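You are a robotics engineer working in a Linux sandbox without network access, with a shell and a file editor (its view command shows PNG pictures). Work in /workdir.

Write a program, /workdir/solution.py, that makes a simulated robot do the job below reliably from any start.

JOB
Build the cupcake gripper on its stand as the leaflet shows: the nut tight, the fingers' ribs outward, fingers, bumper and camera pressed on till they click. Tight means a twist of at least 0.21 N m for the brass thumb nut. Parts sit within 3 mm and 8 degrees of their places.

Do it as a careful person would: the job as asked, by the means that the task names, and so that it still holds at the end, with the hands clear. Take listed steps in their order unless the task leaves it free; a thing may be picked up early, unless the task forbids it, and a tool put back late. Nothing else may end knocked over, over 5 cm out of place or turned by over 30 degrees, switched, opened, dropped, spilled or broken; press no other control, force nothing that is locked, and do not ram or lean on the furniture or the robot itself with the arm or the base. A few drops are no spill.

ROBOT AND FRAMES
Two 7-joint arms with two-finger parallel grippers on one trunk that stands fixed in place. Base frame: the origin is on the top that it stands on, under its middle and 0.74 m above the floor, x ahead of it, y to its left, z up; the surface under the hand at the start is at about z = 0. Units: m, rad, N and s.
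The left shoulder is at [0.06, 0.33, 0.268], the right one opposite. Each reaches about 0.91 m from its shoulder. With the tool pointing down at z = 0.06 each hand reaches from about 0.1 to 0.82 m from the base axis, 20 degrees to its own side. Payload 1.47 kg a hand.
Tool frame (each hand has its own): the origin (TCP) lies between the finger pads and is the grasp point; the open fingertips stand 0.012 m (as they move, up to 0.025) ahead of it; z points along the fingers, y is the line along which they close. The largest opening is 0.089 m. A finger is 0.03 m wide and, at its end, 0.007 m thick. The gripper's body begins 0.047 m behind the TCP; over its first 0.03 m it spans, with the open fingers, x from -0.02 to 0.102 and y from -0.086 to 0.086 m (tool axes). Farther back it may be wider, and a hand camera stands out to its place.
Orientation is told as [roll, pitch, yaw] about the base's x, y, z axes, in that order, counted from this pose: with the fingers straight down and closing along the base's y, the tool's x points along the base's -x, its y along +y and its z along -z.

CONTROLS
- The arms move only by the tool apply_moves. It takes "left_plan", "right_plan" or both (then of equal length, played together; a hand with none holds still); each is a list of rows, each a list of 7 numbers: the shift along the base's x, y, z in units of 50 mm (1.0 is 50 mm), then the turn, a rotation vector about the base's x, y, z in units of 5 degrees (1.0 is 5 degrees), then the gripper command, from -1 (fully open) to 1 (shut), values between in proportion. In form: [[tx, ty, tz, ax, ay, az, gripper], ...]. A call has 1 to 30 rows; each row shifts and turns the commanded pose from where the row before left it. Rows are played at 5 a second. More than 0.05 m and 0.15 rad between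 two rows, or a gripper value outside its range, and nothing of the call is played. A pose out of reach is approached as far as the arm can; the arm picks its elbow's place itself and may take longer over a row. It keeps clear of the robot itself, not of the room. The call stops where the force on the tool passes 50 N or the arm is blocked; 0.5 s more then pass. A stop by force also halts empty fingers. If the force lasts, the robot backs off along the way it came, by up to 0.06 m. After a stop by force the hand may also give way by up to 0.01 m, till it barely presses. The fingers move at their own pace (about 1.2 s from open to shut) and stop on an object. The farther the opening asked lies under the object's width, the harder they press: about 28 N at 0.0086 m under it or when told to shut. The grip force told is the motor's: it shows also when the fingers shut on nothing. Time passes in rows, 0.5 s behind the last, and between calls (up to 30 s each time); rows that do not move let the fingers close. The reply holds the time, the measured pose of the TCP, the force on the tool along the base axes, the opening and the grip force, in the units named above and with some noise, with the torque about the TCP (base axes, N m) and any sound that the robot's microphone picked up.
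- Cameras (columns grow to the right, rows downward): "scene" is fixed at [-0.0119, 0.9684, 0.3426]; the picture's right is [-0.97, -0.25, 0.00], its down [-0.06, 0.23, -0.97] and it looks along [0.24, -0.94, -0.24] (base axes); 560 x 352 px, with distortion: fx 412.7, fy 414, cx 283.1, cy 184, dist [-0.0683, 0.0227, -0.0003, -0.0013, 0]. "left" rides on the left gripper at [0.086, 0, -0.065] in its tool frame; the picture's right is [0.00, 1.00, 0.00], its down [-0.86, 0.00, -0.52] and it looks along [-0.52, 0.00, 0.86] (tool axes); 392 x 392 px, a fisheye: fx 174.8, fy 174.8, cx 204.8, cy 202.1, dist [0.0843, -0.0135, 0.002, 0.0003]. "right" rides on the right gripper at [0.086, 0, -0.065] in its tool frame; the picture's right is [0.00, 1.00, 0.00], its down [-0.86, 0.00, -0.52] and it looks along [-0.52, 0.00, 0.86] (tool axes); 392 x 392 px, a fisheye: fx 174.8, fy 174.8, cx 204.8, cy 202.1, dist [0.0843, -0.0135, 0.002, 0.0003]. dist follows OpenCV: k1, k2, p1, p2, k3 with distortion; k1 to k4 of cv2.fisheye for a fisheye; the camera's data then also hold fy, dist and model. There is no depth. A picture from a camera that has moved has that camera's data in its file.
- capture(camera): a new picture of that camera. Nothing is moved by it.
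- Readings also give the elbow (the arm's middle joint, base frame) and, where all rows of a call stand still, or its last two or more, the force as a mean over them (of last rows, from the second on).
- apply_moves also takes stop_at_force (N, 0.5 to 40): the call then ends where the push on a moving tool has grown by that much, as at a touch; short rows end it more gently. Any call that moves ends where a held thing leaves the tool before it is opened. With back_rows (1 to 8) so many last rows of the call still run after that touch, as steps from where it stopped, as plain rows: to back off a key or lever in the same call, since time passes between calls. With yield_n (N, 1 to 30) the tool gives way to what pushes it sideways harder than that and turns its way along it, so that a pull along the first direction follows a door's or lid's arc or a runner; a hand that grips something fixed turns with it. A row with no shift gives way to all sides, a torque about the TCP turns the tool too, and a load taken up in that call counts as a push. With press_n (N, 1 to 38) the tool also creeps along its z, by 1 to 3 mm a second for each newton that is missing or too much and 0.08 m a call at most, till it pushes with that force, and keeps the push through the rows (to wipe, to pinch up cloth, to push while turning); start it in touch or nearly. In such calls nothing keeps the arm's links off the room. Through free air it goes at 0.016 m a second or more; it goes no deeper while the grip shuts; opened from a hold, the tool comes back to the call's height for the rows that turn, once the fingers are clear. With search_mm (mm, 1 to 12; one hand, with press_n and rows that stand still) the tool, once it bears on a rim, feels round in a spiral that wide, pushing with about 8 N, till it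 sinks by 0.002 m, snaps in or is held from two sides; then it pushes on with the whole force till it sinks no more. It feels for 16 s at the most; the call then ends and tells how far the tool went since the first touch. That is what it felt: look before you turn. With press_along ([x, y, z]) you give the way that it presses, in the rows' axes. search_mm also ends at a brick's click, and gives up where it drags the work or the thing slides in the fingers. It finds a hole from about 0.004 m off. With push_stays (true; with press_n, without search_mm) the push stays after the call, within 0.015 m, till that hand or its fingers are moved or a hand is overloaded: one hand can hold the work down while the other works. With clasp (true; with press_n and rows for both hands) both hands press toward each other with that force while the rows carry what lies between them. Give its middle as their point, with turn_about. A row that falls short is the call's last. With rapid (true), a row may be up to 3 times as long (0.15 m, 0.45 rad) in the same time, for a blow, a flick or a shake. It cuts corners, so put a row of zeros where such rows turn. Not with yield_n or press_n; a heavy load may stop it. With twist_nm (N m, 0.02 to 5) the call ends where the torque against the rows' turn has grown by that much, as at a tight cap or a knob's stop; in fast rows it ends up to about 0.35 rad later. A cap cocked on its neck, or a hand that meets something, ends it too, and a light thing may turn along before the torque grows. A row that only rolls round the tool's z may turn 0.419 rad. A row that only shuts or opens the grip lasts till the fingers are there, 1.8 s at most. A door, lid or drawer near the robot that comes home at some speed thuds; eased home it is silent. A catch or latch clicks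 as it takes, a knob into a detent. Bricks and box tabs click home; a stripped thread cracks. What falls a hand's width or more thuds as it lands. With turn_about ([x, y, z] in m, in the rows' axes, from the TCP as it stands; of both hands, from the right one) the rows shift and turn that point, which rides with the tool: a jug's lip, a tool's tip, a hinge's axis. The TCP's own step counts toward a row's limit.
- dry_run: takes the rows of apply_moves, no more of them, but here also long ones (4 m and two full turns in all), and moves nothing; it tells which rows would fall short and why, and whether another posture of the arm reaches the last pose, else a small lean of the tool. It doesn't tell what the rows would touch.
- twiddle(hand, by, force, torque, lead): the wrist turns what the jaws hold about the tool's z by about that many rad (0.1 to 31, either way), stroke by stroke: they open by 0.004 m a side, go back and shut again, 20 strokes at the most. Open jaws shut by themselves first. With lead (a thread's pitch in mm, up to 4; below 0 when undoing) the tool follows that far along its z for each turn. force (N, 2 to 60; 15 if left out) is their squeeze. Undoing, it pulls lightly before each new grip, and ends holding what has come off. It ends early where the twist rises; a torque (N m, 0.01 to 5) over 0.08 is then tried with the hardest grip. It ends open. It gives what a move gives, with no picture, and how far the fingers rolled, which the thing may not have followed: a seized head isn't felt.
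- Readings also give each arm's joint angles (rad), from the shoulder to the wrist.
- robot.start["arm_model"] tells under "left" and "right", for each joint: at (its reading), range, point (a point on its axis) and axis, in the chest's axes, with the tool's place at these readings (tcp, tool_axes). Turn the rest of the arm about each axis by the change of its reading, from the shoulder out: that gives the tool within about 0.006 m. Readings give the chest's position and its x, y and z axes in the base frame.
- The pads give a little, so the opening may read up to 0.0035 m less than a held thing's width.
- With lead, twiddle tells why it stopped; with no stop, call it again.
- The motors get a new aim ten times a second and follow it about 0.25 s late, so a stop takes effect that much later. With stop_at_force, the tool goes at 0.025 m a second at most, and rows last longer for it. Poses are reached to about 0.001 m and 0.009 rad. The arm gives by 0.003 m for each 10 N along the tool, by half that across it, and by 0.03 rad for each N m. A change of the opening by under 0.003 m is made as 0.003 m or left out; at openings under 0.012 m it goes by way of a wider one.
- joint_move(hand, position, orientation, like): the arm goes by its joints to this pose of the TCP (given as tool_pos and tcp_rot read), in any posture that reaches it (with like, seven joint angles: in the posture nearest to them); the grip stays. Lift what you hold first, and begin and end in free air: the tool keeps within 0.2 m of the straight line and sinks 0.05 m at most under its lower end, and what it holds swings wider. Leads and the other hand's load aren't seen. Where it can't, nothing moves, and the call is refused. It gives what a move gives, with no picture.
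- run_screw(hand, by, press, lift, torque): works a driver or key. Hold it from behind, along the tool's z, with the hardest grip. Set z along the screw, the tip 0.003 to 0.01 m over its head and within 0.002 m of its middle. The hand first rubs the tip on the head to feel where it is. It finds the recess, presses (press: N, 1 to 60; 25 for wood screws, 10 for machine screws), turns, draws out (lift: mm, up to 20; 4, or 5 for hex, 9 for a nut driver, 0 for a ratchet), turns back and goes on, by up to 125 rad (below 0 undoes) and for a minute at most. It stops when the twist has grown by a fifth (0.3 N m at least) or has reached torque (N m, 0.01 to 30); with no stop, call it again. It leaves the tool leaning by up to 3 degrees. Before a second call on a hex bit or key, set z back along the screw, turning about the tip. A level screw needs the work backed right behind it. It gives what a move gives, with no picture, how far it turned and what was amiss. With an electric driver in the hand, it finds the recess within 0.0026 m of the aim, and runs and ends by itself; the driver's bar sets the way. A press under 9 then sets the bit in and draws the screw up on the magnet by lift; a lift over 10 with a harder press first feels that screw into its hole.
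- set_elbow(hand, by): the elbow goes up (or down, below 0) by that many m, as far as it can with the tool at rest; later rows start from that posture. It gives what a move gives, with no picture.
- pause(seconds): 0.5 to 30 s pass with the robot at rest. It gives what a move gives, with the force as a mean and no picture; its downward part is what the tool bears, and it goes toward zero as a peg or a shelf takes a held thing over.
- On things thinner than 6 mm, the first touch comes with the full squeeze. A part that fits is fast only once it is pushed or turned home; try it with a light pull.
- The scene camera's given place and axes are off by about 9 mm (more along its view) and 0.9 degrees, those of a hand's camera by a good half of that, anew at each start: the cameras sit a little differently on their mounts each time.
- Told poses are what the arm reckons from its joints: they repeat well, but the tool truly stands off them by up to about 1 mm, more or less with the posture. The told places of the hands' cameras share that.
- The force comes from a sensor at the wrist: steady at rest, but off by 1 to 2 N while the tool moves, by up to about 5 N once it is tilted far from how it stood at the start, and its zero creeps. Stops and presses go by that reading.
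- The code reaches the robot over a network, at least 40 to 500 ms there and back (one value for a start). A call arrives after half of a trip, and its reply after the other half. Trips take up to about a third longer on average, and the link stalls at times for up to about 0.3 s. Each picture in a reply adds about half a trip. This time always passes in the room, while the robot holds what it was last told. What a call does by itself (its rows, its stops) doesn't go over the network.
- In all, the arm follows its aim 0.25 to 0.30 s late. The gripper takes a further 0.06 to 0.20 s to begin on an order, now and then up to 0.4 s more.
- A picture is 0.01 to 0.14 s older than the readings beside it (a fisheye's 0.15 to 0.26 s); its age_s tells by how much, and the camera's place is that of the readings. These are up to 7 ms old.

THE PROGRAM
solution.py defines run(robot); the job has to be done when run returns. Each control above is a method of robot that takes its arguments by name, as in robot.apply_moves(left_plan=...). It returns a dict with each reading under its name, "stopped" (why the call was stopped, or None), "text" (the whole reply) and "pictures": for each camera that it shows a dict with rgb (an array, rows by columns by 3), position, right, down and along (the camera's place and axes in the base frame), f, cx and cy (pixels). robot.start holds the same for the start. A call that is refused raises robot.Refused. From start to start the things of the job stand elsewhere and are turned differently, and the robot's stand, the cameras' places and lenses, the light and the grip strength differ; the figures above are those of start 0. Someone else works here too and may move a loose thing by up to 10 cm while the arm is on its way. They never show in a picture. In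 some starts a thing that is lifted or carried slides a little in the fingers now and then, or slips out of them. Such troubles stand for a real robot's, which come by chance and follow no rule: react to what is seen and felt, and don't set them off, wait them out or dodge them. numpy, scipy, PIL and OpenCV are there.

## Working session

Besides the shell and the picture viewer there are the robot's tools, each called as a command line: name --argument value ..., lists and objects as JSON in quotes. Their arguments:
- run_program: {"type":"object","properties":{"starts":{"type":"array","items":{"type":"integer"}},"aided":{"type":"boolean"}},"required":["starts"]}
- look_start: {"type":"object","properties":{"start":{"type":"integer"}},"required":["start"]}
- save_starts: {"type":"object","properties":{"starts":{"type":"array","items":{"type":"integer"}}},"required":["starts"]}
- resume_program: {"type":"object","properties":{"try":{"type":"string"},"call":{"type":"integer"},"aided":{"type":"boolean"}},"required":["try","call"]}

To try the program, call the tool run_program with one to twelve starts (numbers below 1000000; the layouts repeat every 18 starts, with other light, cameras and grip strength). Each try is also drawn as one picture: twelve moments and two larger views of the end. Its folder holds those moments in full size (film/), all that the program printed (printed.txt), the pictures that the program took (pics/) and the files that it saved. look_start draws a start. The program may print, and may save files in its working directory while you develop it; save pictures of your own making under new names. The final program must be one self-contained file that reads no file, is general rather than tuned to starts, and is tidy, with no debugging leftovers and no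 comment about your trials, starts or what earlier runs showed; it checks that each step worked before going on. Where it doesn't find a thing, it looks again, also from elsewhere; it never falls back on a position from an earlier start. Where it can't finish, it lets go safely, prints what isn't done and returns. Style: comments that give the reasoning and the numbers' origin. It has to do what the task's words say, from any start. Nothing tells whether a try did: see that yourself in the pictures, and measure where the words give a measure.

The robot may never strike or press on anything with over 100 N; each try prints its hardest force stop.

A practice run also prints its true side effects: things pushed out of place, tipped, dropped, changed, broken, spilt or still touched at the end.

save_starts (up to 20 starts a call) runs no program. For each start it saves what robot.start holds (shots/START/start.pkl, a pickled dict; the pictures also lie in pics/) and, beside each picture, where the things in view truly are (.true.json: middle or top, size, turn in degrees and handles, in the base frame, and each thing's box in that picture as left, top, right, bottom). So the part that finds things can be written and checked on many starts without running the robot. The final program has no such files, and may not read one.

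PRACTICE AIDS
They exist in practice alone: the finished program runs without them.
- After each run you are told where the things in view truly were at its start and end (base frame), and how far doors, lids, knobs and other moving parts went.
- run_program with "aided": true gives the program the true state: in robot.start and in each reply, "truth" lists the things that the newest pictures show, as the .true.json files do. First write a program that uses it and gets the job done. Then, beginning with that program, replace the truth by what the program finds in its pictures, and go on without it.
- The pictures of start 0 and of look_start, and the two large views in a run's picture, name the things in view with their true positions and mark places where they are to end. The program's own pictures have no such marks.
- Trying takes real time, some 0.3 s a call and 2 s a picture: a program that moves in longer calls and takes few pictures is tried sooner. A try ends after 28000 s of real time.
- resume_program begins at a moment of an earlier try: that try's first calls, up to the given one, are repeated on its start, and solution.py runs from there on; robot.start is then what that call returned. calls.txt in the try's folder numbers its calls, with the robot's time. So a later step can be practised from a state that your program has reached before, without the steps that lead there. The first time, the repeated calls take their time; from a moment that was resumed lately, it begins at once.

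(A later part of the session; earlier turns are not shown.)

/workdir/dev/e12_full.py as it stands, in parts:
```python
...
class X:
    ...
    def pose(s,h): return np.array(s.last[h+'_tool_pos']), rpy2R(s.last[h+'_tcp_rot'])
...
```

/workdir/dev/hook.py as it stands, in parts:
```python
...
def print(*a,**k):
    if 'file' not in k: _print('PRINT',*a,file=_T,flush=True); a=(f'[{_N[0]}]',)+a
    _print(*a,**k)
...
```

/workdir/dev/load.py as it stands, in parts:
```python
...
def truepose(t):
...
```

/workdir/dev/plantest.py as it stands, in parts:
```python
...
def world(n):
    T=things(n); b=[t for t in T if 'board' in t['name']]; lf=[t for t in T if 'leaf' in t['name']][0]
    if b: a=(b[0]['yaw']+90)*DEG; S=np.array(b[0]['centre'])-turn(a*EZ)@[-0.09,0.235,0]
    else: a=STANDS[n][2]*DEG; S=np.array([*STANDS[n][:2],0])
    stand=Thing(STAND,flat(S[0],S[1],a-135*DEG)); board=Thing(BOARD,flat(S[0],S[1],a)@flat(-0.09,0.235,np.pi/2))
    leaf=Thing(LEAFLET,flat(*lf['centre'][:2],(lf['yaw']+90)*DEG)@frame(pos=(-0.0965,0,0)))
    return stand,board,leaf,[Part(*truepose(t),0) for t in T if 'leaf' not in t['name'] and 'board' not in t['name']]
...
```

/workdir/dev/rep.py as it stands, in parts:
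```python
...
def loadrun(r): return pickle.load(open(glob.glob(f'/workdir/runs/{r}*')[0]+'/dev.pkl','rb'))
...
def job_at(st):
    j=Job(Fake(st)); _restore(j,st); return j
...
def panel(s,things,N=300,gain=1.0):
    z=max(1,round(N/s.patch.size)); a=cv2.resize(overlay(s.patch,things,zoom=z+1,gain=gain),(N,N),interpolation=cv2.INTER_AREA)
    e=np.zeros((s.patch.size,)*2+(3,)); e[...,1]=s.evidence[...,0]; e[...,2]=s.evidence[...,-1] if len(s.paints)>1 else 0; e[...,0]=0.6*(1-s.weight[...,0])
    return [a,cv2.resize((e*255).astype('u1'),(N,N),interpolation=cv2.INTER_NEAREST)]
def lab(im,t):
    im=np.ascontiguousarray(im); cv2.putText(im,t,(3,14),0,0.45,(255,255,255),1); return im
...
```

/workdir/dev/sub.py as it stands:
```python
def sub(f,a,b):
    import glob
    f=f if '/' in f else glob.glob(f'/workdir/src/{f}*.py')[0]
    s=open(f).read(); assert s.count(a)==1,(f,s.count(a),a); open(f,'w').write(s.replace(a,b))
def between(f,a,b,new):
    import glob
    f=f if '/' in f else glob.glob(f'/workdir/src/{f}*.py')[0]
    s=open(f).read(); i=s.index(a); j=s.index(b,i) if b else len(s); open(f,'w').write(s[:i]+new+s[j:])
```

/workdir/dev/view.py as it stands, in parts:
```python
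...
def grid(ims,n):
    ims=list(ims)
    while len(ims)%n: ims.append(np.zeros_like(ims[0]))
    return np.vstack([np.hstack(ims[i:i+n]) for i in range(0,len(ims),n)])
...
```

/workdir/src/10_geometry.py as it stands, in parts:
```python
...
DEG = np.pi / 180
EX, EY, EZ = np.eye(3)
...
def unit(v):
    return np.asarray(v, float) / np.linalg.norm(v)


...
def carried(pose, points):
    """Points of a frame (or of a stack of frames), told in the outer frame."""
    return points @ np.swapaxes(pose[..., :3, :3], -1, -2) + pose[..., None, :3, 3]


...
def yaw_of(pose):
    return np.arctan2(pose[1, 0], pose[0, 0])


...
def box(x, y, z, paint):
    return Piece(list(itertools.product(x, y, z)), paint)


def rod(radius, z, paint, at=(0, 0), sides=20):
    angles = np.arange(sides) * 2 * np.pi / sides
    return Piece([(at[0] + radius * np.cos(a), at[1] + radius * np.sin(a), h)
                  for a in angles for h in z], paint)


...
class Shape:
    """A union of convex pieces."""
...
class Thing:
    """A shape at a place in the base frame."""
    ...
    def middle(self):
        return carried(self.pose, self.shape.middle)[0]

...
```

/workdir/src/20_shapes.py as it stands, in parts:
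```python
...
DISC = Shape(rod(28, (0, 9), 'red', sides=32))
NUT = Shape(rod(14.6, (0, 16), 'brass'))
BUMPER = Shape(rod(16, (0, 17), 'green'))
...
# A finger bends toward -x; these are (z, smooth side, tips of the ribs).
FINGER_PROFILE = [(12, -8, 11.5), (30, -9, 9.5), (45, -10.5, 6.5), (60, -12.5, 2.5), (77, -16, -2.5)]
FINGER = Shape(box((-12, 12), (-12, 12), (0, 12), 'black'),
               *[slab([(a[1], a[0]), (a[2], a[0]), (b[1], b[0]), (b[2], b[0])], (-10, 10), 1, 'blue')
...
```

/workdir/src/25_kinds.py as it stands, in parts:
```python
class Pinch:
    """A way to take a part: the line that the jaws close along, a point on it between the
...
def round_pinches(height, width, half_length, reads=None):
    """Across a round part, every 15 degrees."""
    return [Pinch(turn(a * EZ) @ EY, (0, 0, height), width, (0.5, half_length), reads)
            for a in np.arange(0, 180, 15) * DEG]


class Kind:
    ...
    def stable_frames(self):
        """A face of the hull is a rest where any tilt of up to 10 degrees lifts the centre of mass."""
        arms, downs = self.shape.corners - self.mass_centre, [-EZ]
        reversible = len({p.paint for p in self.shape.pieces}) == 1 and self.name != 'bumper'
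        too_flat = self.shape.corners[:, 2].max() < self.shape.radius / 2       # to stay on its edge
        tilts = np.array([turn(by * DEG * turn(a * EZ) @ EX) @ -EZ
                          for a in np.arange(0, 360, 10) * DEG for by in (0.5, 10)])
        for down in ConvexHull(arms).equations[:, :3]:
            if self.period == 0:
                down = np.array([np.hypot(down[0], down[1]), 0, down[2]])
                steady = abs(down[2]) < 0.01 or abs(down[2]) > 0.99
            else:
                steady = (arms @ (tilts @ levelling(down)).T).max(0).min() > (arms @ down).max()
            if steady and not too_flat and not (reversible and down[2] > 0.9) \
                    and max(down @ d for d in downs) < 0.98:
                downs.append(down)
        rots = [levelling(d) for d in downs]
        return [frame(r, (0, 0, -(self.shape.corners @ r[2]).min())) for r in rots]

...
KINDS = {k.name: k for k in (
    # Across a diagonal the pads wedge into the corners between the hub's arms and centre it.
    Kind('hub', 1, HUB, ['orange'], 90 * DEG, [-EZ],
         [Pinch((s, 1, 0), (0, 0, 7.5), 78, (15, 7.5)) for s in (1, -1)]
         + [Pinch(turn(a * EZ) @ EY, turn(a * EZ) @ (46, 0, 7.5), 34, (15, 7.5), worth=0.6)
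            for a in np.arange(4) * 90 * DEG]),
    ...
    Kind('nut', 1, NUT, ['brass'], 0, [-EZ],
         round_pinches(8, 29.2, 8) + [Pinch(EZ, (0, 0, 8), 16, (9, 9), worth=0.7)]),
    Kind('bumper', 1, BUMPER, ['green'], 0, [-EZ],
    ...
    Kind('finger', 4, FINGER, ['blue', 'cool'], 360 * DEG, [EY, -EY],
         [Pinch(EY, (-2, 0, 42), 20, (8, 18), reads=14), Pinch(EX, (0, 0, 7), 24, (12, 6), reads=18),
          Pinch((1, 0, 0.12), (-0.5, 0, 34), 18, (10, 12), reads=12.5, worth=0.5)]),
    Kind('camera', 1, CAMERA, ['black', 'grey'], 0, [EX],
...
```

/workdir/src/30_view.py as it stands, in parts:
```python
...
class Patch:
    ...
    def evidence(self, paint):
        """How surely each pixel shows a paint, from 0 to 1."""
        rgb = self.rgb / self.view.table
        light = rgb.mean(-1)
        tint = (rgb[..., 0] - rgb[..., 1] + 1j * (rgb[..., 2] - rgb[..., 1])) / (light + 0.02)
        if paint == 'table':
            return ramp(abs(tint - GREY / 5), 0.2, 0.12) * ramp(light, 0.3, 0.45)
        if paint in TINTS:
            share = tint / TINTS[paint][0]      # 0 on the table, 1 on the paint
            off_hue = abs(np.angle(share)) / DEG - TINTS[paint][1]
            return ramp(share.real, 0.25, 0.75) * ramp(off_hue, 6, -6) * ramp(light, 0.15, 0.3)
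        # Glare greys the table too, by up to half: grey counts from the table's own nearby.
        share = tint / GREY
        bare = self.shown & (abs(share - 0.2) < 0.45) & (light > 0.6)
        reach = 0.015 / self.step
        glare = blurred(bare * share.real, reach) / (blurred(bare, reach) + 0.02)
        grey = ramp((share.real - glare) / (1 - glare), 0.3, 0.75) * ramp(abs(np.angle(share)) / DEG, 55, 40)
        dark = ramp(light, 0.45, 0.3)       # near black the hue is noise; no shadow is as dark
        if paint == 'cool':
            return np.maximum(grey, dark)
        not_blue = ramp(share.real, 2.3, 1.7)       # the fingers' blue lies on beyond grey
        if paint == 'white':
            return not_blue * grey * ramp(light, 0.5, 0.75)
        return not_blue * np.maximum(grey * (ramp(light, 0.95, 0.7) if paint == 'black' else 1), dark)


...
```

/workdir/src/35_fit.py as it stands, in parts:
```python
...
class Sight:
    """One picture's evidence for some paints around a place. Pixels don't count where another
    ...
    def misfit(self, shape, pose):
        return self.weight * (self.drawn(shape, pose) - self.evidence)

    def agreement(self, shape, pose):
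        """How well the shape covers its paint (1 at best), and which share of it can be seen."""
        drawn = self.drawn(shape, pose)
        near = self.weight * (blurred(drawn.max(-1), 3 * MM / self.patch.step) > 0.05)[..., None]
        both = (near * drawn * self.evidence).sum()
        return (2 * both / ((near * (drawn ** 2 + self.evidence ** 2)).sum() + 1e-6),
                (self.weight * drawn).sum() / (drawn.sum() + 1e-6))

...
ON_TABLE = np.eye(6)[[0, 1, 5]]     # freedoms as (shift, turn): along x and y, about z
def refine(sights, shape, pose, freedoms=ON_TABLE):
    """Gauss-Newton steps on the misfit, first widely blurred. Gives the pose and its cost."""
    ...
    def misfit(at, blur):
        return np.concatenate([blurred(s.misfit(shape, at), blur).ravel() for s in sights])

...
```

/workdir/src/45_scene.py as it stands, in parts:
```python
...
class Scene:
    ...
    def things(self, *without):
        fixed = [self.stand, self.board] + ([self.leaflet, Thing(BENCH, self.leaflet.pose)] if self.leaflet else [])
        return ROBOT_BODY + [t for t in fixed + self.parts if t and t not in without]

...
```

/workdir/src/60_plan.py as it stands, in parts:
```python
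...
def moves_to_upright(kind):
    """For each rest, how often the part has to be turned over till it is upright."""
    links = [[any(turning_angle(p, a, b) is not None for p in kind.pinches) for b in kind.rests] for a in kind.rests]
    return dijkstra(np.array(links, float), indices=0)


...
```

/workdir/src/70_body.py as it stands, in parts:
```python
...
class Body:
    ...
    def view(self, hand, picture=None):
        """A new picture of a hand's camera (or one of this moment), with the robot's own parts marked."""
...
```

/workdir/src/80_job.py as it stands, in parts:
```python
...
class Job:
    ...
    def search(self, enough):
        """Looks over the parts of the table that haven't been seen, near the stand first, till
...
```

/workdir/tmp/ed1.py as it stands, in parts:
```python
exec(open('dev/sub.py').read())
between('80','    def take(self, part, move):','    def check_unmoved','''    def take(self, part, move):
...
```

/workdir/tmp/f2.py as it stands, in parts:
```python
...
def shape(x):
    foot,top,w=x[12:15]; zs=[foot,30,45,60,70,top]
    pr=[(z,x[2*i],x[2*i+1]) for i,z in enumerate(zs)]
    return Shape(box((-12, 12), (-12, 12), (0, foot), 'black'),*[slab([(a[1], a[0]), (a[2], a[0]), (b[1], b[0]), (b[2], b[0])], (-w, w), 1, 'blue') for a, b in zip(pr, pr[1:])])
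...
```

```bash
cd /workdir && export OMP_NUM_THREADS=1 && python3 - <<'EOF'
exec(open('dev/sub.py').read())
sub('20',"FINGER_PROFILE = [(12, -8, 11.5), (30, -9, 9.5), (45, -10.5, 6.5), (60, -12.5, 2.5), (77, -16, -2.5)]\nFINGER = Shape(box((-12, 12), (-12, 12), (0, 12), 'black'),",
"FINGER_PROFILE = [(11, -12, 10.5), (45, -12, 3.7), (60, -13.8, -0.5), (77, -17.3, -5.8)]\nFINGER = Shape(box((-12, 12), (-12, 12), (0, 11), 'black'),")
sub('25',"Pinch(EY, (-2, 0, 42), 20, (8, 18), reads=14)","Pinch(EY, (-3, 0, 42), 20, (8, 18), reads=14)")
sub('25',"(-0.5, 0, 34), 18, (10, 12)","(-3, 0, 34), 18, (10, 12)")
EOF
python3 tmp/h.py | cut -c1-150; python3 - <<'EOF'
exec(open('/workdir/dev/load.py').read())
k=KINDS['finger']
for r in k.rests: print(r[2].round(3))
print(k.usual, moves_to_upright(k), k.mass_centre)
EOF
```

```text
0 45 hub true [0.2, 0.6] 0 m0.97 v0.88 | [0.6, -0.0] 0 m0.97 | [-0.1, 1.6] 0 m0.98 | [-0.1, 1.9] 2 m0.98
0 87 mount true [0.1, 0.7] 1 m0.93 v0.31 | [-0.5, -0.0] 0 m0.93 | [-9.3, 9.9] 0 m0.94 | [-10.0, 10.2] -5 m0.95
0 106 mount true [0.0, 0.2] 0 m0.91 v0.32 | [-0.4, 0.0] 0 m0.91 | [-7.3, 6.7] 0 m0.94 | [-10.3, 9.5] -8 m0.94
0 130 mount true [0.1, 0.2] 0 m0.89 v0.20 | [-1.4, 0.0] 0 m0.89 | [-6.9, 6.3] 0 m0.90 | [-3.8, 2.1] -19 m0.91
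0 176 mount true [0.1, 0.6] 1 m0.97 v0.67 | [0.7, 0.0] 0 m0.97 | [-2.1, 3.2] 0 m0.97 | [-2.8, 3.7] -2 m0.97
0 226 disc true [-0.5, 0.1] 0 m0.98 v0.91 | [0.5, -0.0] 0 m0.98 | [-1.7, 2.8] 0 m0.99 | [-5.9, 7.5] -5 m0.99
0 246 nut true [2.0, 0.2] 0 m0.90 v0.78 | [-1.6, 0.0] 0 m0.91 | [-18.1, 18.3] 0 m0.97 | [-11.3, 11.3] 13 m0.97
0 280 bumper true [12.1, 2.9] 0 m0.67 v0.78 | [15.8, -0.0] 0 m0.94 | [6.2, 13.9] 0 m1.00 | [6.6, 13.2] 3 m1.00
0 306 bumper true [-1.9, 0.6] 0 m0.95 v0.78 | [0.0, 0.0] 0 m0.95 | [-11.7, 13.0] 0 m0.99 | [-9.4, 10.5] 5 m0.99
0 372 finger true [-3.0, -1.3] 0 m0.98 v0.53 | [-2.2, 0.0] 0 m0.99 | [-5.0, 3.1] 0 m0.99 | [-15.3, 11.7] 10 m0.99
0 399 finger true [-3.4, -0.3] 0 m0.97 v0.53 | [-3.4, -0.0] 0 m0.99 | [-6.1, 3.5] 0 m0.99 | [-14.5, 10.9] 7 m0.99
0 426 finger true [-3.7, -0.1] 0 m0.97 v0.51 | [-3.3, -0.0] 0 m0.99 | [-6.9, 4.5] 0 m0.99 | [-15.1, 11.4] 8 m0.99
0 487 finger true [1.9, -0.9] 0 m0.99 v0.56 | [0.5, -0.0] 0 m0.99 | [0.2, 0.2] 0 m0.99 | [2.1, -0.7] -4 m0.99
0 534 finger true [-2.3, -0.5] 0 m0.96 v0.47 | [-2.4, 0.0] 0 m0.96 | [-3.8, 2.3] 0 m0.98 | [-6.5, 4.5] 2 m0.98
0 600 finger true [-2.5, -0.7] 0 m0.97 v0.46 | [-1.3, -0.0] 0 m0.97 | [-4.6, 2.9] 0 m0.98 | [-13.8, 10.8] 10 m0.99
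0 762 camera true [-0.2, 0.2] 0 m0.82 v0.12 | [7.6, -0.0] 0 m0.90 | [-4.0, 7.1] 0 m0.89 | [0.9, 4.4] 43 m0.90
1 52 hub true [0.3, 0.2] 0 m0.94 v0.88 | [-1.4, 0.0] 0 m0.95 | [-1.6, 0.5] 0 m0.95 | [-1.3, 0.4] 3 m0.95
1 73 mount true [0.6, -0.3] 0 m0.95 v0.73 | [0.0, 0.0] 0 m0.95 | [-2.0, 2.4] 0 m0.95 | [-1.6, 2.2] 3 m0.95
1 100 mount true [-0.1, 0.3] 0 m0.97 v0.72 | [0.4, 0.0] 0 m0.97 | [-1.6, 2.3] 0 m0.98 | [2.8, -0.6] 13 m0.98
1 122 mount true [1.3, -0.7] 6 m0.88 v0.34 | [-1.2, 0.0] 0 m0.89 | [-6.6, 5.2] 0 m0.91 | [-5.2, 4.2] 1 m0.92
2 53 hub true [0.0, 0.4] 0 m0.96 v0.88 | [0.4, -0.0] 0 m0.97 | [-0.3, 1.2] 0 m0.97 | [0.0, 1.0] 2 m0.97
2 91 mount true [0.8, -0.5] 0 m0.89 v0.32 | [0.6, -0.0] 0 m0.90 | [-8.6, 9.8] 0 m0.93 | [-9.1, 10.1] -1 m0.93
2 115 mount true [0.6, 0.6] 0 m0.86 v0.32 | [0.7, -0.0] 0 m0.87 | [-9.0, 10.9] 0 m0.90 | [-10.6, 12.4] -3 m0.90
2 140 mount true [0.7, 0.3] 0 m0.90 v0.22 | [-2.7, -0.0] 0 m0.90 | [-1.1, -2.8] 0 m0.90 | [6.1, -10.3] -14 m0.93
2 179 mount true [0.5, 0.1] 0 m0.97 v0.73 | [0.8, 0.0] 0 m0.98 | [-0.2, 0.9] 0 m0.98 | [0.5, 0.5] 3 m0.98
2 200 disc true [0.1, 0.0] 0 m0.99 v0.91 | [0.8, 0.0] 0 m0.99 | [-1.5, 2.9] 0 m0.99 | [-2.0, 3.6] -1 m0.99
2 227 nut true [1.2, 0.4] 0 m0.83 v0.74 | [-2.2, 0.0] 0 m0.84 | [-18.7, 19.2] 0 m0.89 | [-16.3, 16.5] 8 m0.89
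2 281 bumper true [-1.5, -0.2] 0 m0.95 v0.79 | [0.4, 0.0] 0 m0.96 | [-8.8, 10.8] 0 m1.00 | [-3.4, 4.4] 11 m0.99
3 46 hub true [0.4, 1.1] 0 m0.97 v0.89 | [0.0, 0.0] 0 m0.97 | [-0.2, 1.0] 0 m0.98 | [-0.1, 1.1] 1 m0.98
3 66 mount true [1.7, -0.1] 0 m0.91 v0.38 | [0.7, -0.0] 0 m0.92 | [-7.3, 8.7] 0 m0.95 | [-5.7, 7.2] -0 m0.95
3 82 mount true [0.2, 0.5] 0 m0.98 v0.73 | [-0.5, 0.0] 0 m0.98 | [-1.5, 1.2] 0 m0.98 | [-1.3, 1.3] 2 m0.98
3 100 mount true [1.1, 0.2] 1 m0.90 v0.36 | [0.0, 0.0] 0 m0.90 | [-8.2, 9.2] 0 m0.93 | [-7.4, 8.2] -1 m0.93
3 125 mount true [2.1, 3.9] 2 m0.90 v0.20 | [-0.8, -0.0] 0 m0.90 | [4.2, -3.8] 0 m0.92 | [2.7, -2.7] -13 m0.93
3 145 disc true [0.4, -0.3] 0 m0.99 v0.90 | [-0.6, 0.0] 0 m0.99 | [-2.2, 2.1] 0 m0.99 | [-3.6, 3.6] -2 m1.00
3 168 nut true [1.1, -0.5] 0 m0.89 v0.79 | [-3.0, 0.0] 0 m0.91 | [-16.2, 14.3] 0 m0.97 | [-11.5, 9.1] 11 m0.97
3 224 bumper true [-0.2, 0.5] 0 m0.95 v0.79 | [1.5, -0.0] 0 m0.95 | [-7.4, 10.3] 0 m0.99 | [-3.6, 5.8] 10 m1.00
3 279 finger true [1.1, 0.2] 1 m0.96 v0.52 | [0.2, -0.0] 0 m0.96 | [-1.3, 1.7] 0 m0.96 | [-2.9, 2.3] 3 m0.96
3 342 finger true [1.5, -0.1] 0 m0.98 v0.50 | [-0.6, -0.0] 0 m0.98 | [-0.4, -0.2] 0 m0.98 | [-0.6, -0.0] 0 m0.98
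3 381 finger true [2.0, 3.6] 1 m0.87 v0.30 | [6.1, -0.0] 0 m0.93 | [0.5, 4.9] 0 m0.96 | [3.4, 2.9] -5 m0.96
3 420 finger true [-3.2, -0.7] 1 m0.96 v0.44 | [-1.2, -0.0] 0 m0.97 | [-3.2, 1.4] 0 m0.98 | [-9.9, 7.4] 7 m0.98
3 544 camera true [0.3, 0.7] 0 m0.85 v0.12 | [7.2, -0.0] 0 m0.92 | [4.5, 1.1] 0 m0.91 | [-4.1, 6.7] 26 m0.92
[ 0.  0.  1. -0.]
[-0.575  0.798 -0.179  0.018]
[-0.575 -0.798 -0.179  0.018]
[ 0.998 -0.     0.069  0.012]
[-0.     1.    -0.03   0.012]
[ 0.    -1.    -0.03   0.012]
[-0.971  0.    -0.237  0.014]
[5, 4] [ 0. inf inf  1.  1.  1.  1.] [-0.00343556  0.          0.03283195]
```

```bash
cd /workdir && export OMP_NUM_THREADS=1 && cat > tmp/n.py <<'EOF'
exec(open('dev/rep.py').read())
f=lambda a:(np.array(a)*1000).round(1).tolist()
ims=[]
for s in (0,1,2,3):
    D=loadrun(f'015_start{s}'); c=0
    for e in D['log']:
        if not e['truth'] or e['state']['leaflet'] is None: continue
        for t in e['truth']:
            if 'nut' in t['name']:
                j=job_at(e['state']); j.robot.capture=lambda camera:{'pictures':{camera:e['pic']}}; v=j.body.view(e['hand'])
                k,P=truepose(t); mid=carried(P,k.shape.middle)[0]
                if np.linalg.norm(mid-v.eye)>0.2 or c>5 or (t['centre'][2]>0.11 and not e['state']['held']): continue
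                others=[x for x in j.scene.things() if np.linalg.norm(x.middle-mid)>0.02]
                if t['centre'][2]>0.05 and t['centre'][2]<0.11:
                    if c>3: continue
                sg=Sight(v,mid,0.035,k.paints,others,level=0 if mid[2]<0.05 else 1); c+=1
                p,cost=refine([sg],k.shape,P,ON_TABLE[:2])
                print(s,e['n'],t['size'],t['foot_top_z'],f((p-P)[:2,3]),'eye',f(v.eye-mid),np.round(np.array(sg.agreement(k.shape,p),float),2))
                ims+=[lab(x,f"{s} {e['n']}") for x in panel(sg,[Thing(k.shape,P)],N=200,gain=1.0)]
wr('tmp/a.png',grid(ims[:40],8))
EOF
time python3 tmp/n.py
```

```text
0 238 [0.03, 0.028, 0.016] [0.0, 0.016] [-1.3, 0.4] eye [95.8, 3.1, 152.3] [0.93 1.  ]
0 246 [0.03, 0.028, 0.016] [0.162, 0.178] [-3.3, -1.3] eye [66.5, 67.5, 92.1] [0.91 0.78]
0 267 [0.03, 0.028, 0.016] [0.096, 0.112] [-2.2, -1.7] eye [72.6, 62.5, 158.7] [0.71 1.  ]
0 280 [0.03, 0.028, 0.016] [0.096, 0.112] [-0.8, -0.9] eye [47.3, 83.9, 156.6] [0.6 1. ]
2 215 [0.03, 0.028, 0.016] [0.0, 0.016] [-1.2, -0.3] eye [94.2, -3.1, 154.6] [0.93 1.  ]
2 227 [0.03, 0.028, 0.016] [0.162, 0.178] [3.0, -5.0] eye [66.2, 63.6, 94.7] [0.84 0.68]
2 246 [0.03, 0.028, 0.016] [0.096, 0.112] [1.3, -2.3] eye [-34.6, 87.3, 160.5] [0.74 1.  ]
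2 264 [0.03, 0.028, 0.016] [0.096, 0.112] [-6.0, 10.5] eye [65.6, -144.4, 108.7] [0.72 1.  ]
3 155 [0.03, 0.028, 0.016] [0.0, 0.016] [-1.5, 4.4] eye [45.7, -75.1, 149.3] [0.71 0.92]
3 158 [0.03, 0.028, 0.016] [0.0, 0.016] [-1.1, 0.4] eye [30.8, -42.6, 169.0] [0.96 1.  ]
3 161 [0.03, 0.028, 0.016] [0.0, 0.016] [-1.2, 3.6] eye [50.9, -71.5, 149.5] [0.64 0.94]
3 168 [0.03, 0.028, 0.016] [0.161, 0.178] [-5.0, 1.1] eye [62.2, -62.7, 89.9] [0.92 0.78]
real	0m1.317s
user	0m1.217s
sys	0m0.087s
```

View /workdir/tmp/a.png

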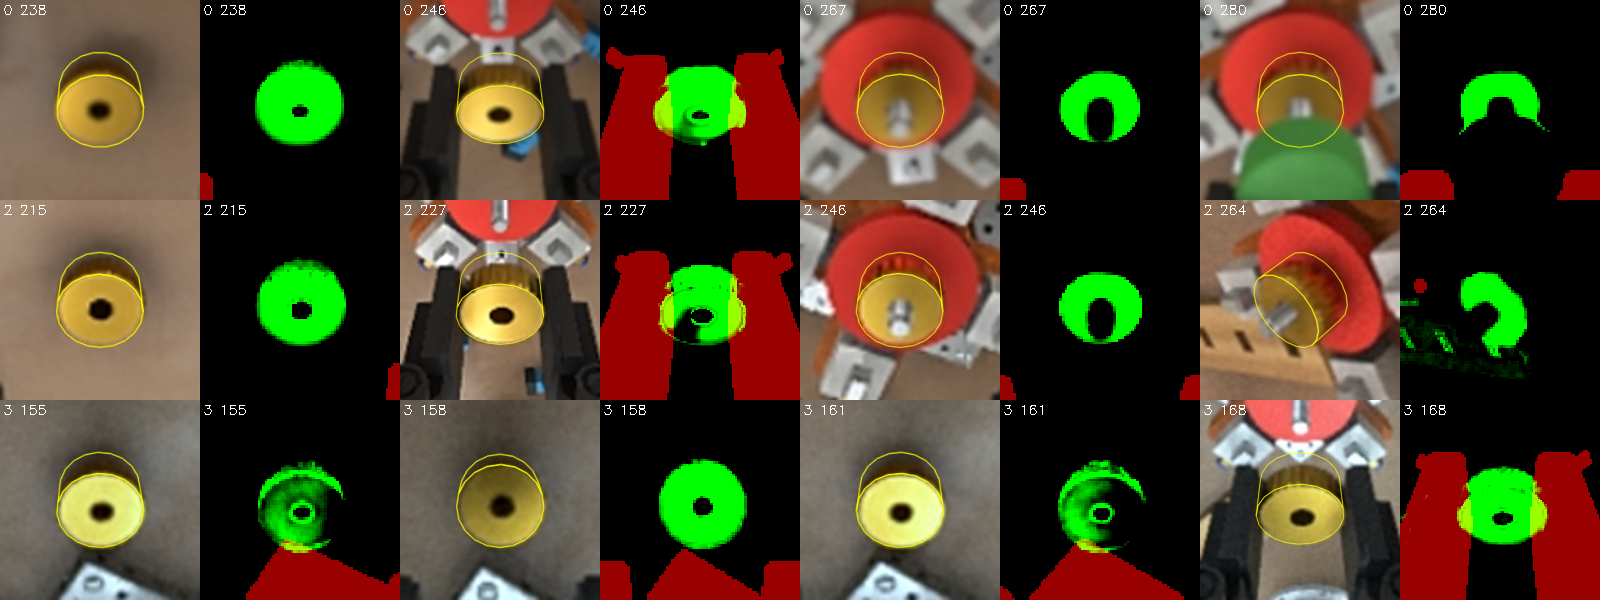

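```bash
cd /workdir && export OMP_NUM_THREADS=1 && python3 - <<'EOF'
exec(open('dev/sub.py').read())
sub('30',"""        rgb = self.rgb / self.view.table
""","""        rgb = self.rgb / self.view.table
        # In a glint on brass the red is cut off at 255; it is really about as strong as the green.
        glint = (self.rgb[..., 0] > 235) & (self.rgb[..., 2] < 0.7 * self.rgb[..., 1])
        rgb[glint, 0] = rgb[glint, :2].max(-1)
""")
EOF
cat > tmp/n2.py <<'EOF'
exec(open('dev/rep.py').read())
f=lambda a:(np.array(a)*1000).round(1).tolist()
S=[];ims=[]
for s in (0,1,2,3):
    D=loadrun(f'015_start{s}')
    for e in D['log']:
        if not e['truth'] or e['state']['leaflet'] is None: continue
        for t in e['truth']:
            if 'nut' in t['name'] and (t['centre'][2]<0.05 or t['centre'][2]>0.15):
                j=job_at(e['state']); j.robot.capture=lambda camera:{'pictures':{camera:e['pic']}}; v=j.body.view(e['hand'])
                k,P=truepose(t); mid=carried(P,k.shape.middle)[0]
                if np.linalg.norm(mid-v.eye)>0.3: continue
                others=[x for x in j.scene.things() if np.linalg.norm(x.middle-mid)>0.02]
                sg=Sight(v,mid,0.035,k.paints,others,level=0 if mid[2]<0.05 else 1)
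                if sg.agreement(k.shape,P)[1]>0.6: S.append((sg,P,s,e['n'])); ims+=[lab(x,f"{s} {e['n']}") for x in panel(sg,[],N=160)]
print(len(S))
for h in (0.1,3,4,5,6,7):
  for r in (8,11):
    sh=Shape(rod(r,(0,h),'brass'),rod(14.6,(h,16),'brass'))
    E=[]
    for sg,P,s,n in S:
        p=refine([sg],sh,P,ON_TABLE[:2])[0]; a=unit((sg.patch.view.eye-P[:3,3])*(1,1,0)); d=(p-P)[:3,3]; E.append((d@a*1000,np.cross(a,d)[2]*1000,sg.agreement(sh,p)[0]))
    print(h,r,round(sum((sg.misfit(sh,P)**2).sum() for sg,P,_,_ in S)),np.mean(E,0).round(2),np.std(E,0).round(2),np.min(E,0).round(2))
wr('tmp/a.png',grid(ims[:50],10))
EOF
time python3 tmp/n2.py
```

```text
30
0.1 8 4092 [-1.24  0.08  0.93] [2.04 2.32 0.05] [-4.17 -4.5   0.73]
0.1 11 4092 [-1.24  0.08  0.93] [2.04 2.32 0.05] [-4.17 -4.5   0.73]
3 8 3334 [-0.47  0.07  0.94] [1.82 2.18 0.05] [-3.19 -4.12  0.74]
3 11 3334 [-0.47  0.07  0.94] [1.82 2.18 0.05] [-3.19 -4.12  0.74]
4 8 3110 [-0.21  0.08  0.95] [1.79 2.13 0.05] [-2.89 -3.77  0.74]
4 11 3110 [-0.22  0.08  0.95] [1.78 2.13 0.05] [-2.89 -3.77  0.74]
5 8 2911 [0.07 0.13 0.95] [1.76 2.06 0.05] [-2.52 -3.82  0.74]
5 11 2932 [0.03 0.15 0.95] [1.76 2.04 0.05] [-2.52 -3.82  0.74]
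6 8 2766 [0.33 0.13 0.95] [1.75 2.06 0.05] [-2.28 -3.78  0.75]
6 11 2832 [0.22 0.16 0.95] [1.74 2.02 0.05] [-2.28 -3.78  0.75]
7 8 2706 [0.6  0.14 0.96] [1.74 2.02 0.05] [-2.12 -3.78  0.75]
7 11 2786 [0.42 0.15 0.95] [1.73 2.01 0.05] [-2.12 -3.78  0.75]
real	0m2.179s
user	0m2.081s
sys	0m0.096s
```

View /workdir/tmp/a.png

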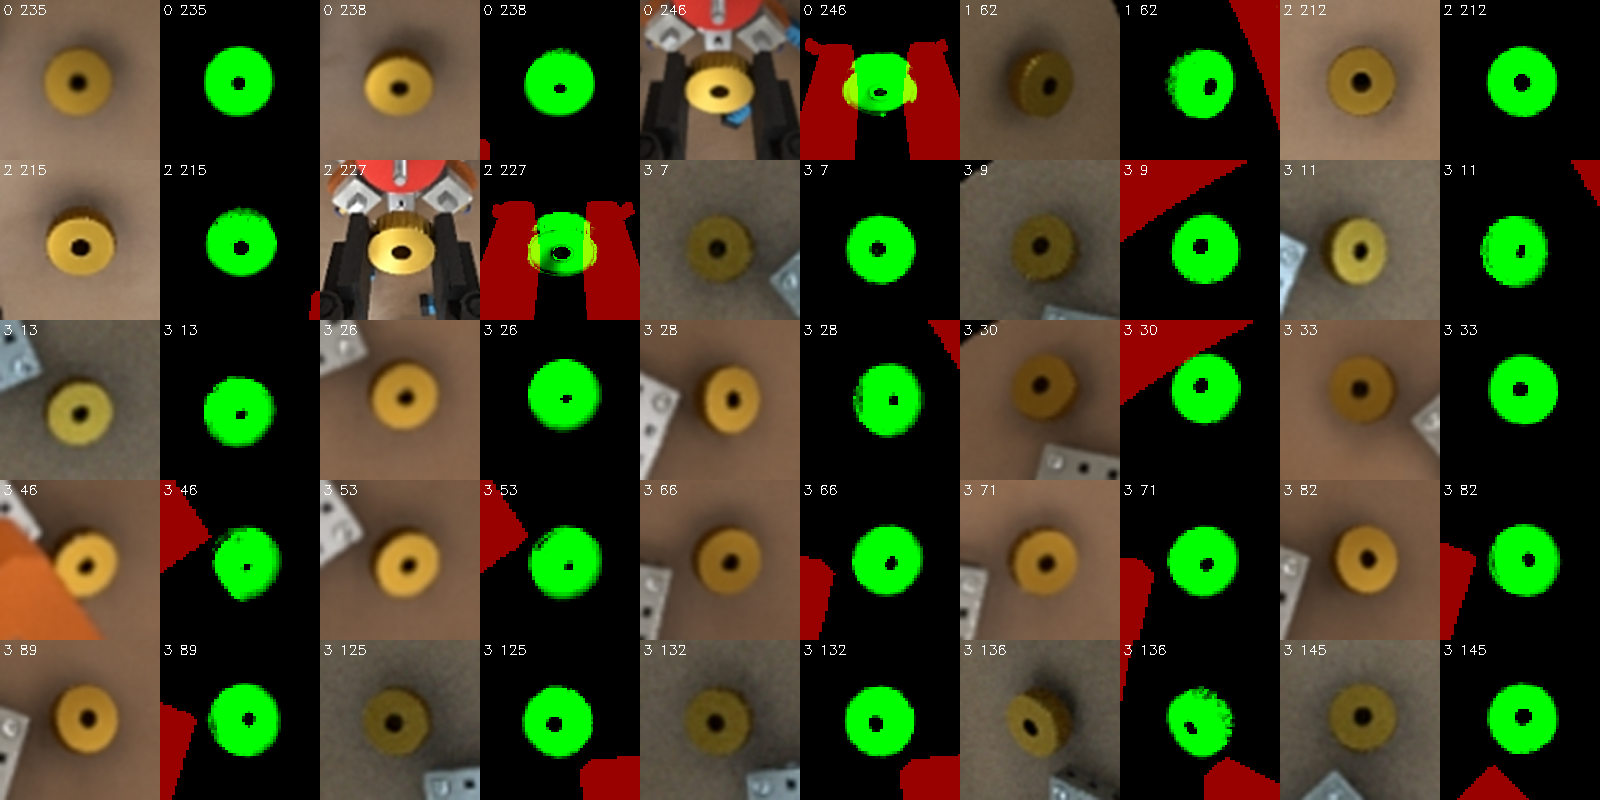

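```bash
cd /workdir && export OMP_NUM_THREADS=1 && python3 - <<'EOF'
exec(open('dev/sub.py').read())
sub('20',"NUT = Shape(rod(14.6, (0, 16), 'brass'))","NUT = Shape(rod(9, (0, 6), 'brass'), rod(14.6, (6, 16), 'brass'))")
sub('25',"round_pinches(8, 29.2, 8) + [Pinch(EZ, (0, 0, 8), 16, (9, 9), worth=0.7)]","round_pinches(11, 29.2, 5) + [Pinch(EZ, (0, 0, 8), 16, (7, 7), worth=0.7)]")
EOF
python3 - <<'EOF'
exec(open('/workdir/dev/load.py').read())
for n in range(18):
    s=pickle.load(open(f'shots/{n}/start.pkl','rb')); print(n,np.round(s['pictures']['scene']['position'],2),s['left_tool_pos'],s['right_tool_pos'],np.round(s['chest position'],3))
for k in KINDS.values(): print(k.name,[r[2].round(2).tolist() for r in k.rests],k.usual,moves_to_upright(k))
EOF
ls shots/0/pics
```

```text
0 [-0.01  0.97  0.34] [0.3598, 0.1545, 0.351] [0.3768, -0.1059, 0.3322] [-0.     0.     0.268]
1 [-0.1  -0.93  1.08] [0.4966, -0.0114, 0.2944] [0.3679, -0.3915, 0.3134] [0.    0.    0.268]
2 [0.08 0.74 0.65] [0.3192, 0.0349, 0.395] [0.3607, -0.2893, 0.3752] [0.    0.    0.268]
3 [0.03 0.87 0.64] [0.4071, 0.2198, 0.3171] [0.3823, -0.0839, 0.3402] [-0.     0.     0.268]
4 [-0.56 -1.17  1.22] [0.4623, -0.0188, 0.3209] [0.3711, -0.5083, 0.3352] [ 0.    -0.     0.268]
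5 [-0.2  -0.46  1.02] [0.3704, 0.1273, 0.3263] [0.3753, -0.2701, 0.3248] [-0.     0.     0.268]
6 [-0.11 -1.    1.  ] [0.462, 0.0188, 0.3709] [0.4585, -0.4449, 0.3242] [ 0.    -0.     0.268]
7 [1.35 0.55 1.08] [0.3652, 0.141, 0.3759] [0.409, -0.2166, 0.3102] [-0.    -0.     0.268]
8 [-0.11 -0.42  0.97] [0.316, 0.0507, 0.3927] [0.4066, -0.2213, 0.3311] [ 0.    -0.     0.268]
9 [ 0.57 -0.73  0.74] [0.3718, 0.1217, 0.401] [0.4267, -0.246, 0.38] [-0.     0.     0.268]
10 [1.13 0.73 0.7 ] [0.3695, 0.13, 0.3135] [0.3681, -0.1323, 0.3607] [0.    0.    0.268]
11 [-1.03  0.23  1.29] [0.3787, 0.101, 0.3668] [0.4071, -0.2195, 0.3172] [-0.    -0.     0.268]
12 [-0.58 -0.01  1.15] [0.336, 0.3189, 0.3529] [0.3862, -0.062, 0.2932] [0.    0.    0.268]
13 [0.02 0.82 0.52] [0.3822, 0.0879, 0.3948] [0.3915, -0.2466, 0.3224] [-0.    -0.     0.268]
14 [ 0.1  -0.94  0.67] [0.4627, -0.0143, 0.3625] [0.3781, -0.5173, 0.3614] [-0.    -0.     0.268]
15 [ 0.45 -0.98  0.76] [0.319, -0.0339, 0.3817] [0.3735, -0.4261, 0.3422] [-0.    -0.     0.268]
16 [ 0.04 -0.83  0.62] [0.3188, -0.0314, 0.4021] [0.4446, -0.4537, 0.333] [-0.    -0.     0.268]
17 [-0.16 -0.27  0.9 ] [0.3455, 0.3076, 0.3706] [0.4564, -0.077, 0.3784] [-0.    -0.     0.268]
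hub [[0.0, 0.0, 1.0, -0.0]] [0] [0.]
mount [[0.0, 0.0, 1.0, -0.0], [-0.63, -0.27, -0.73, 0.03], [0.61, 0.3, -0.73, 0.03], [-0.63, 0.27, -0.73, 0.03], [0.61, -0.3, -0.73, 0.03], [-0.0, -1.0, 0.0, 0.01], [-0.65, 0.0, -0.76, 0.03], [-0.0, 1.0, 0.0, 0.01], [0.65, 0.0, -0.76, 0.03], [-0.0, 0.0, -1.0, 0.04], [0.56, 0.0, 0.83, 0.01], [-0.8, 0.0, 0.6, 0.01]] [0] [0. 2. 2. 2. 2. 1. 2. 1. 2. 2. 1. 1.]
disc [[0.0, 0.0, 1.0, -0.0]] [0] [0.]
nut [[0.0, 0.0, 1.0, -0.0], [-1.0, 0.0, 0.0, 0.01]] [0] [0. 1.]
bumper [[0.0, 0.0, 1.0, -0.0], [-1.0, 0.0, 0.0, 0.02], [-0.0, 0.0, -1.0, 0.02]] [0] [0. 1. 2.]
finger [[0.0, 0.0, 1.0, -0.0], [-0.58, 0.8, -0.18, 0.02], [-0.58, -0.8, -0.18, 0.02], [1.0, -0.0, 0.07, 0.01], [-0.0, 1.0, -0.03, 0.01], [0.0, -1.0, -0.03, 0.01], [-0.97, 0.0, -0.24, 0.01]] [5, 4] [ 0. inf inf  1.  1.  1.  1.]
camera [[0.0, 0.0, 1.0, -0.0], [-1.0, 0.0, 0.0, 0.01], [-0.0, 0.0, -1.0, 0.04]] [1] [0. 1. 2.]
000_left.json
000_left.png
000_left.true.json
000_right.json
000_right.png
000_right.true.json
000_scene.json
000_scene.png
000_scene.true.json
```

```bash
cd /workdir && export OMP_NUM_THREADS=1 && for a in 12 15 20; do sed "s/for by in (0.5, 10)/for by in (0.5, $a)/" src/25_kinds.py > tmp/k.py; python3 - <<'EOF'
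exec(open('/workdir/dev/load.py').read())
exec(open('tmp/k.py').read())
for n in('mount','finger'): k=KINDS[n]; print(k.name,[r[2,:3].round(2).tolist() for r in k.rests],k.usual,moves_to_upright(k))
EOF
done
```

```text
mount [[0.0, 0.0, 1.0], [-0.63, -0.27, -0.73], [0.61, 0.3, -0.73], [-0.63, 0.27, -0.73], [0.61, -0.3, -0.73], [-0.0, -1.0, 0.0], [-0.65, 0.0, -0.76], [-0.0, 1.0, 0.0], [0.65, 0.0, -0.76], [-0.0, 0.0, -1.0], [0.56, 0.0, 0.83], [-0.8, 0.0, 0.6]] [0] [0. 2. 2. 2. 2. 1. 2. 1. 2. 2. 1. 1.]
finger [[0.0, 0.0, 1.0], [1.0, -0.0, 0.07], [-0.0, 1.0, -0.03], [0.0, -1.0, -0.03], [-0.97, 0.0, -0.24]] [3, 2] [0. 1. 1. 1. 1.]
mount [[0.0, 0.0, 1.0], [-0.0, -1.0, 0.0], [-0.65, 0.0, -0.76], [-0.0, 1.0, 0.0], [0.65, 0.0, -0.76], [-0.0, 0.0, -1.0], [0.56, 0.0, 0.83], [-0.8, 0.0, 0.6]] [0] [0. 1. 2. 1. 2. 2. 1. 1.]
finger [[0.0, 0.0, 1.0], [1.0, -0.0, 0.07], [-0.0, 1.0, -0.03], [0.0, -1.0, -0.03], [-0.97, 0.0, -0.24]] [3, 2] [0. 1. 1. 1. 1.]
mount [[0.0, 0.0, 1.0], [-0.63, -0.27, -0.73], [-0.63, 0.27, -0.73], [-0.0, -1.0, 0.0], [-0.65, 0.0, -0.76], [-0.0, 1.0, 0.0], [0.65, 0.0, -0.76], [-0.0, 0.0, -1.0], [0.56, 0.0, 0.83], [-0.8, 0.0, 0.6]] [0] [0. 2. 2. 1. 2. 1. 2. 2. 1. 1.]
finger [[0.0, 0.0, 1.0], [1.0, -0.0, 0.07], [-0.0, 1.0, -0.03], [0.0, -1.0, -0.03], [-0.97, 0.0, -0.24]] [3, 2] [0. 1. 1. 1. 1.]
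```

```bash
cd /workdir && export OMP_NUM_THREADS=1 && sed -i 's/for by in (0.5, 10)/for by in (0.5, 15)/; s/any tilt of up to 10 degrees/any tilt of up to 15 degrees/' src/25_kinds.py && python3 - <<'EOF'
import sys; sys.argv=['x']
exec(open('/workdir/dev/plantest.py').read())
for n in range(18):
    stand,board,leaf,parts=world(n); S=stand.pose[:3,3]
    d=sorted((round(float(np.linalg.norm((p.middle-S)[:2])),2),p.kind.name,p.middle[:2].round(2).tolist()) for p in parts)
    print(n,len(parts),S[:2].round(2),'leaf',leaf.pose[:2,3].round(2),round(yaw_of(leaf.pose)/DEG),d[-2:],'x',min(p.middle[0] for p in parts).round(2),max(p.middle[0] for p in parts).round(2),'y',min(p.middle[1] for p in parts).round(2),max(p.middle[1] for p in parts).round(2))
EOF
grep -h "+ new" runs/015_start*/trace.txt | awk '{print}' | python3 -c "
import sys,re
for l in sys.stdin:
    m=re.search(r'truth\[(.*?)\]',l)
    if not m or max(abs(float(x)) for x in m.group(1).split(','))>20: print(l.strip()[:120])
" | head -40
```

```text
0 13 [0.34 0.07] leaf [0.51 0.08] 0 [(0.43, 'finger', [0.35, -0.36]), (0.45, 'mount', [0.12, 0.46])] x 0.12 0.51 y -0.36 0.46
1 13 [ 0.34 -0.08] leaf [ 0.51 -0.08] -1 [(0.36, 'mount', [0.11, 0.2]), (0.43, 'finger', [0.21, -0.49])] x 0.11 0.48 y -0.49 0.21
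2 13 [ 0.34 -0.03] leaf [ 0.51 -0.03] -1 [(0.33, 'nut', [0.42, -0.35]), (0.44, 'camera', [0.4, -0.47])] x 0.12 0.46 y -0.47 0.27
3 13 [0.34 0.07] leaf [0.51 0.07] 0 [(0.26, 'finger', [0.21, -0.16]), (0.33, 'mount', [0.41, 0.39])] x 0.1 0.46 y -0.16 0.39
4 13 [ 0.34 -0.08] leaf [ 0.51 -0.05] -2 [(0.4, 'finger', [0.42, -0.47]), (0.42, 'finger', [0.21, -0.48])] x 0.12 0.51 y -0.48 0.19
5 13 [ 0.34 -0.03] leaf [ 0.5  -0.04] 1 [(0.42, 'finger', [0.41, -0.44]), (0.44, 'mount', [0.28, 0.4])] x 0.09 0.43 y -0.44 0.4
6 13 [ 0.29 -0.08] leaf [ 0.46 -0.08] 0 [(0.33, 'finger', [0.39, -0.4]), (0.39, 'mount', [0.38, 0.29])] x 0.08 0.4 y -0.4 0.29
7 13 [ 0.56 -0.04] leaf [ 0.62 -0.2 ] -90 [(0.33, 'finger', [0.27, -0.2]), (0.36, 'bumper', [0.23, 0.12])] x 0.23 0.87 y -0.2 0.16
8 13 [0.34 0.07] leaf [0.51 0.07] 0 [(0.44, 'mount', [0.15, 0.47]), (0.46, 'nut', [0.41, -0.38])] x 0.07 0.47 y -0.38 0.47
9 13 [ 0.29 -0.02] leaf [0.42 0.09] 45 [(0.3, 'finger', [0.53, -0.21]), (0.37, 'bumper', [0.44, -0.36])] x 0.04 0.53 y -0.36 0.19
10 13 [ 0.56 -0.04] leaf [ 0.57 -0.22] -90 [(0.42, 'finger', [0.14, -0.07]), (0.45, 'disc', [0.19, -0.29])] x 0.14 0.9 y -0.29 0.24
11 13 [0.26 0.01] leaf [0.38 0.13] 45 [(0.4, 'nut', [0.66, -0.02]), (0.42, 'finger', [0.45, -0.36])] x -0.09 0.66 y -0.36 0.17
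12 13 [0.36 0.09] leaf [ 0.48 -0.03] -45 [(0.41, 'finger', [0.02, -0.13]), (0.42, 'mount', [0.49, 0.49])] x 0.02 0.69 y -0.23 0.49
13 13 [ 0.34 -0.03] leaf [ 0.51 -0.03] 0 [(0.35, 'mount', [0.54, 0.26]), (0.41, 'disc', [0.57, -0.36])] x 0.15 0.57 y -0.36 0.28
14 13 [ 0.34 -0.13] leaf [ 0.51 -0.11] 3 [(0.33, 'mount', [0.17, 0.16]), (0.41, 'nut', [0.38, -0.54])] x 0.09 0.45 y -0.54 0.19
15 13 [ 0.4  -0.13] leaf [0.5 0. ] 45 [(0.43, 'mount', [0.14, 0.21]), (0.45, 'mount', [0.05, 0.14])] x 0.02 0.78 y -0.54 0.21
16 13 [ 0.34 -0.18] leaf [ 0.49 -0.18] 0 [(0.35, 'mount', [0.19, 0.14]), (0.4, 'mount', [0.34, 0.22])] x 0.14 0.45 y -0.47 0.22
17 13 [0.29 0.12] leaf [0.46 0.12] 0 [(0.36, 'mount', [0.1, 0.43]), (0.37, 'camera', [0.02, -0.12])] x 0.02 0.42 y -0.21 0.43
+ new mount@[160.2, 760.5, 19.0] y142 r0 d0.35  truth[-42.2, -295.5, 0.0] yaw-123.0 tilt0
+ new mount@[424.7, 760.5, 19.0] y105 r0 d0.44  truth[-306.7, -295.5, 0.0] yaw-123.0 tilt0
+ new mount@[99.6, 223.7, 19.0] y79 r0 d0.46  truth[11.4, -27.7, 0.0] yaw-23.0 tilt0
+ new mount@[652.1, -404.9, 19.0] y-30 r0 d0.55  truth[-312.1, 215.9, -0.0] yaw126.0 tilt0
+ new camera@[668.7, -776.0, 12.0] y-63 r1 d0.59  truth[-189.7, 723.0, -0.0] yaw155.0 tilt90
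+ new camera@[512.6, 598.1, 12.0] y175 r1 d0.35  truth[-33.6, -651.1, -0.0] yaw155.0 tilt90
+ new mount@[658.2, 608.9, 19.0] y161 r0 d0.59  truth[-319.2, -647.9, 68.0] yaw90.0 tilt0
+ new camera@[714.0, 593.0, 12.0] y174 r1 d0.58  truth[-235.0, -646.0, -0.0] yaw155.0 tilt90
+ new camera@[654.1, 607.7, 12.0] y4 r1 d0.22  truth[-175.1, -660.7, -0.0] yaw155.0 tilt90
+ new camera@[605.1, 613.8, 12.0] y11 r1 d0.27  truth[-126.1, -666.8, -0.0] yaw155.0 tilt90
+ new nut@[743.3, 221.5, 8.0] y0 r0 d0.51  truth[-465.3, -574.5, -0.0] yaw-50.0 tilt0
+ new mount@[-259.2, 55.9, 19.0] y-130 r0 d0.32  truth[598.2, -94.9, 68.0] yaw90.0 tilt0
+ new mount@[-218.4, 133.0, 19.0] y-74 r0 d0.20  truth[557.4, -172.0, 68.0] yaw90.0 tilt0
+ new mount@[681.4, -378.4, 19.0] y-15 r0 d0.46  truth[-320.4, 255.4, 0.0] yaw-173.0 tilt0
+ new camera@[737.0, -459.3, 12.0] y66 r1 d0.39  truth[-341.0, -10.7, -0.0] yaw-48.0 tilt90
```

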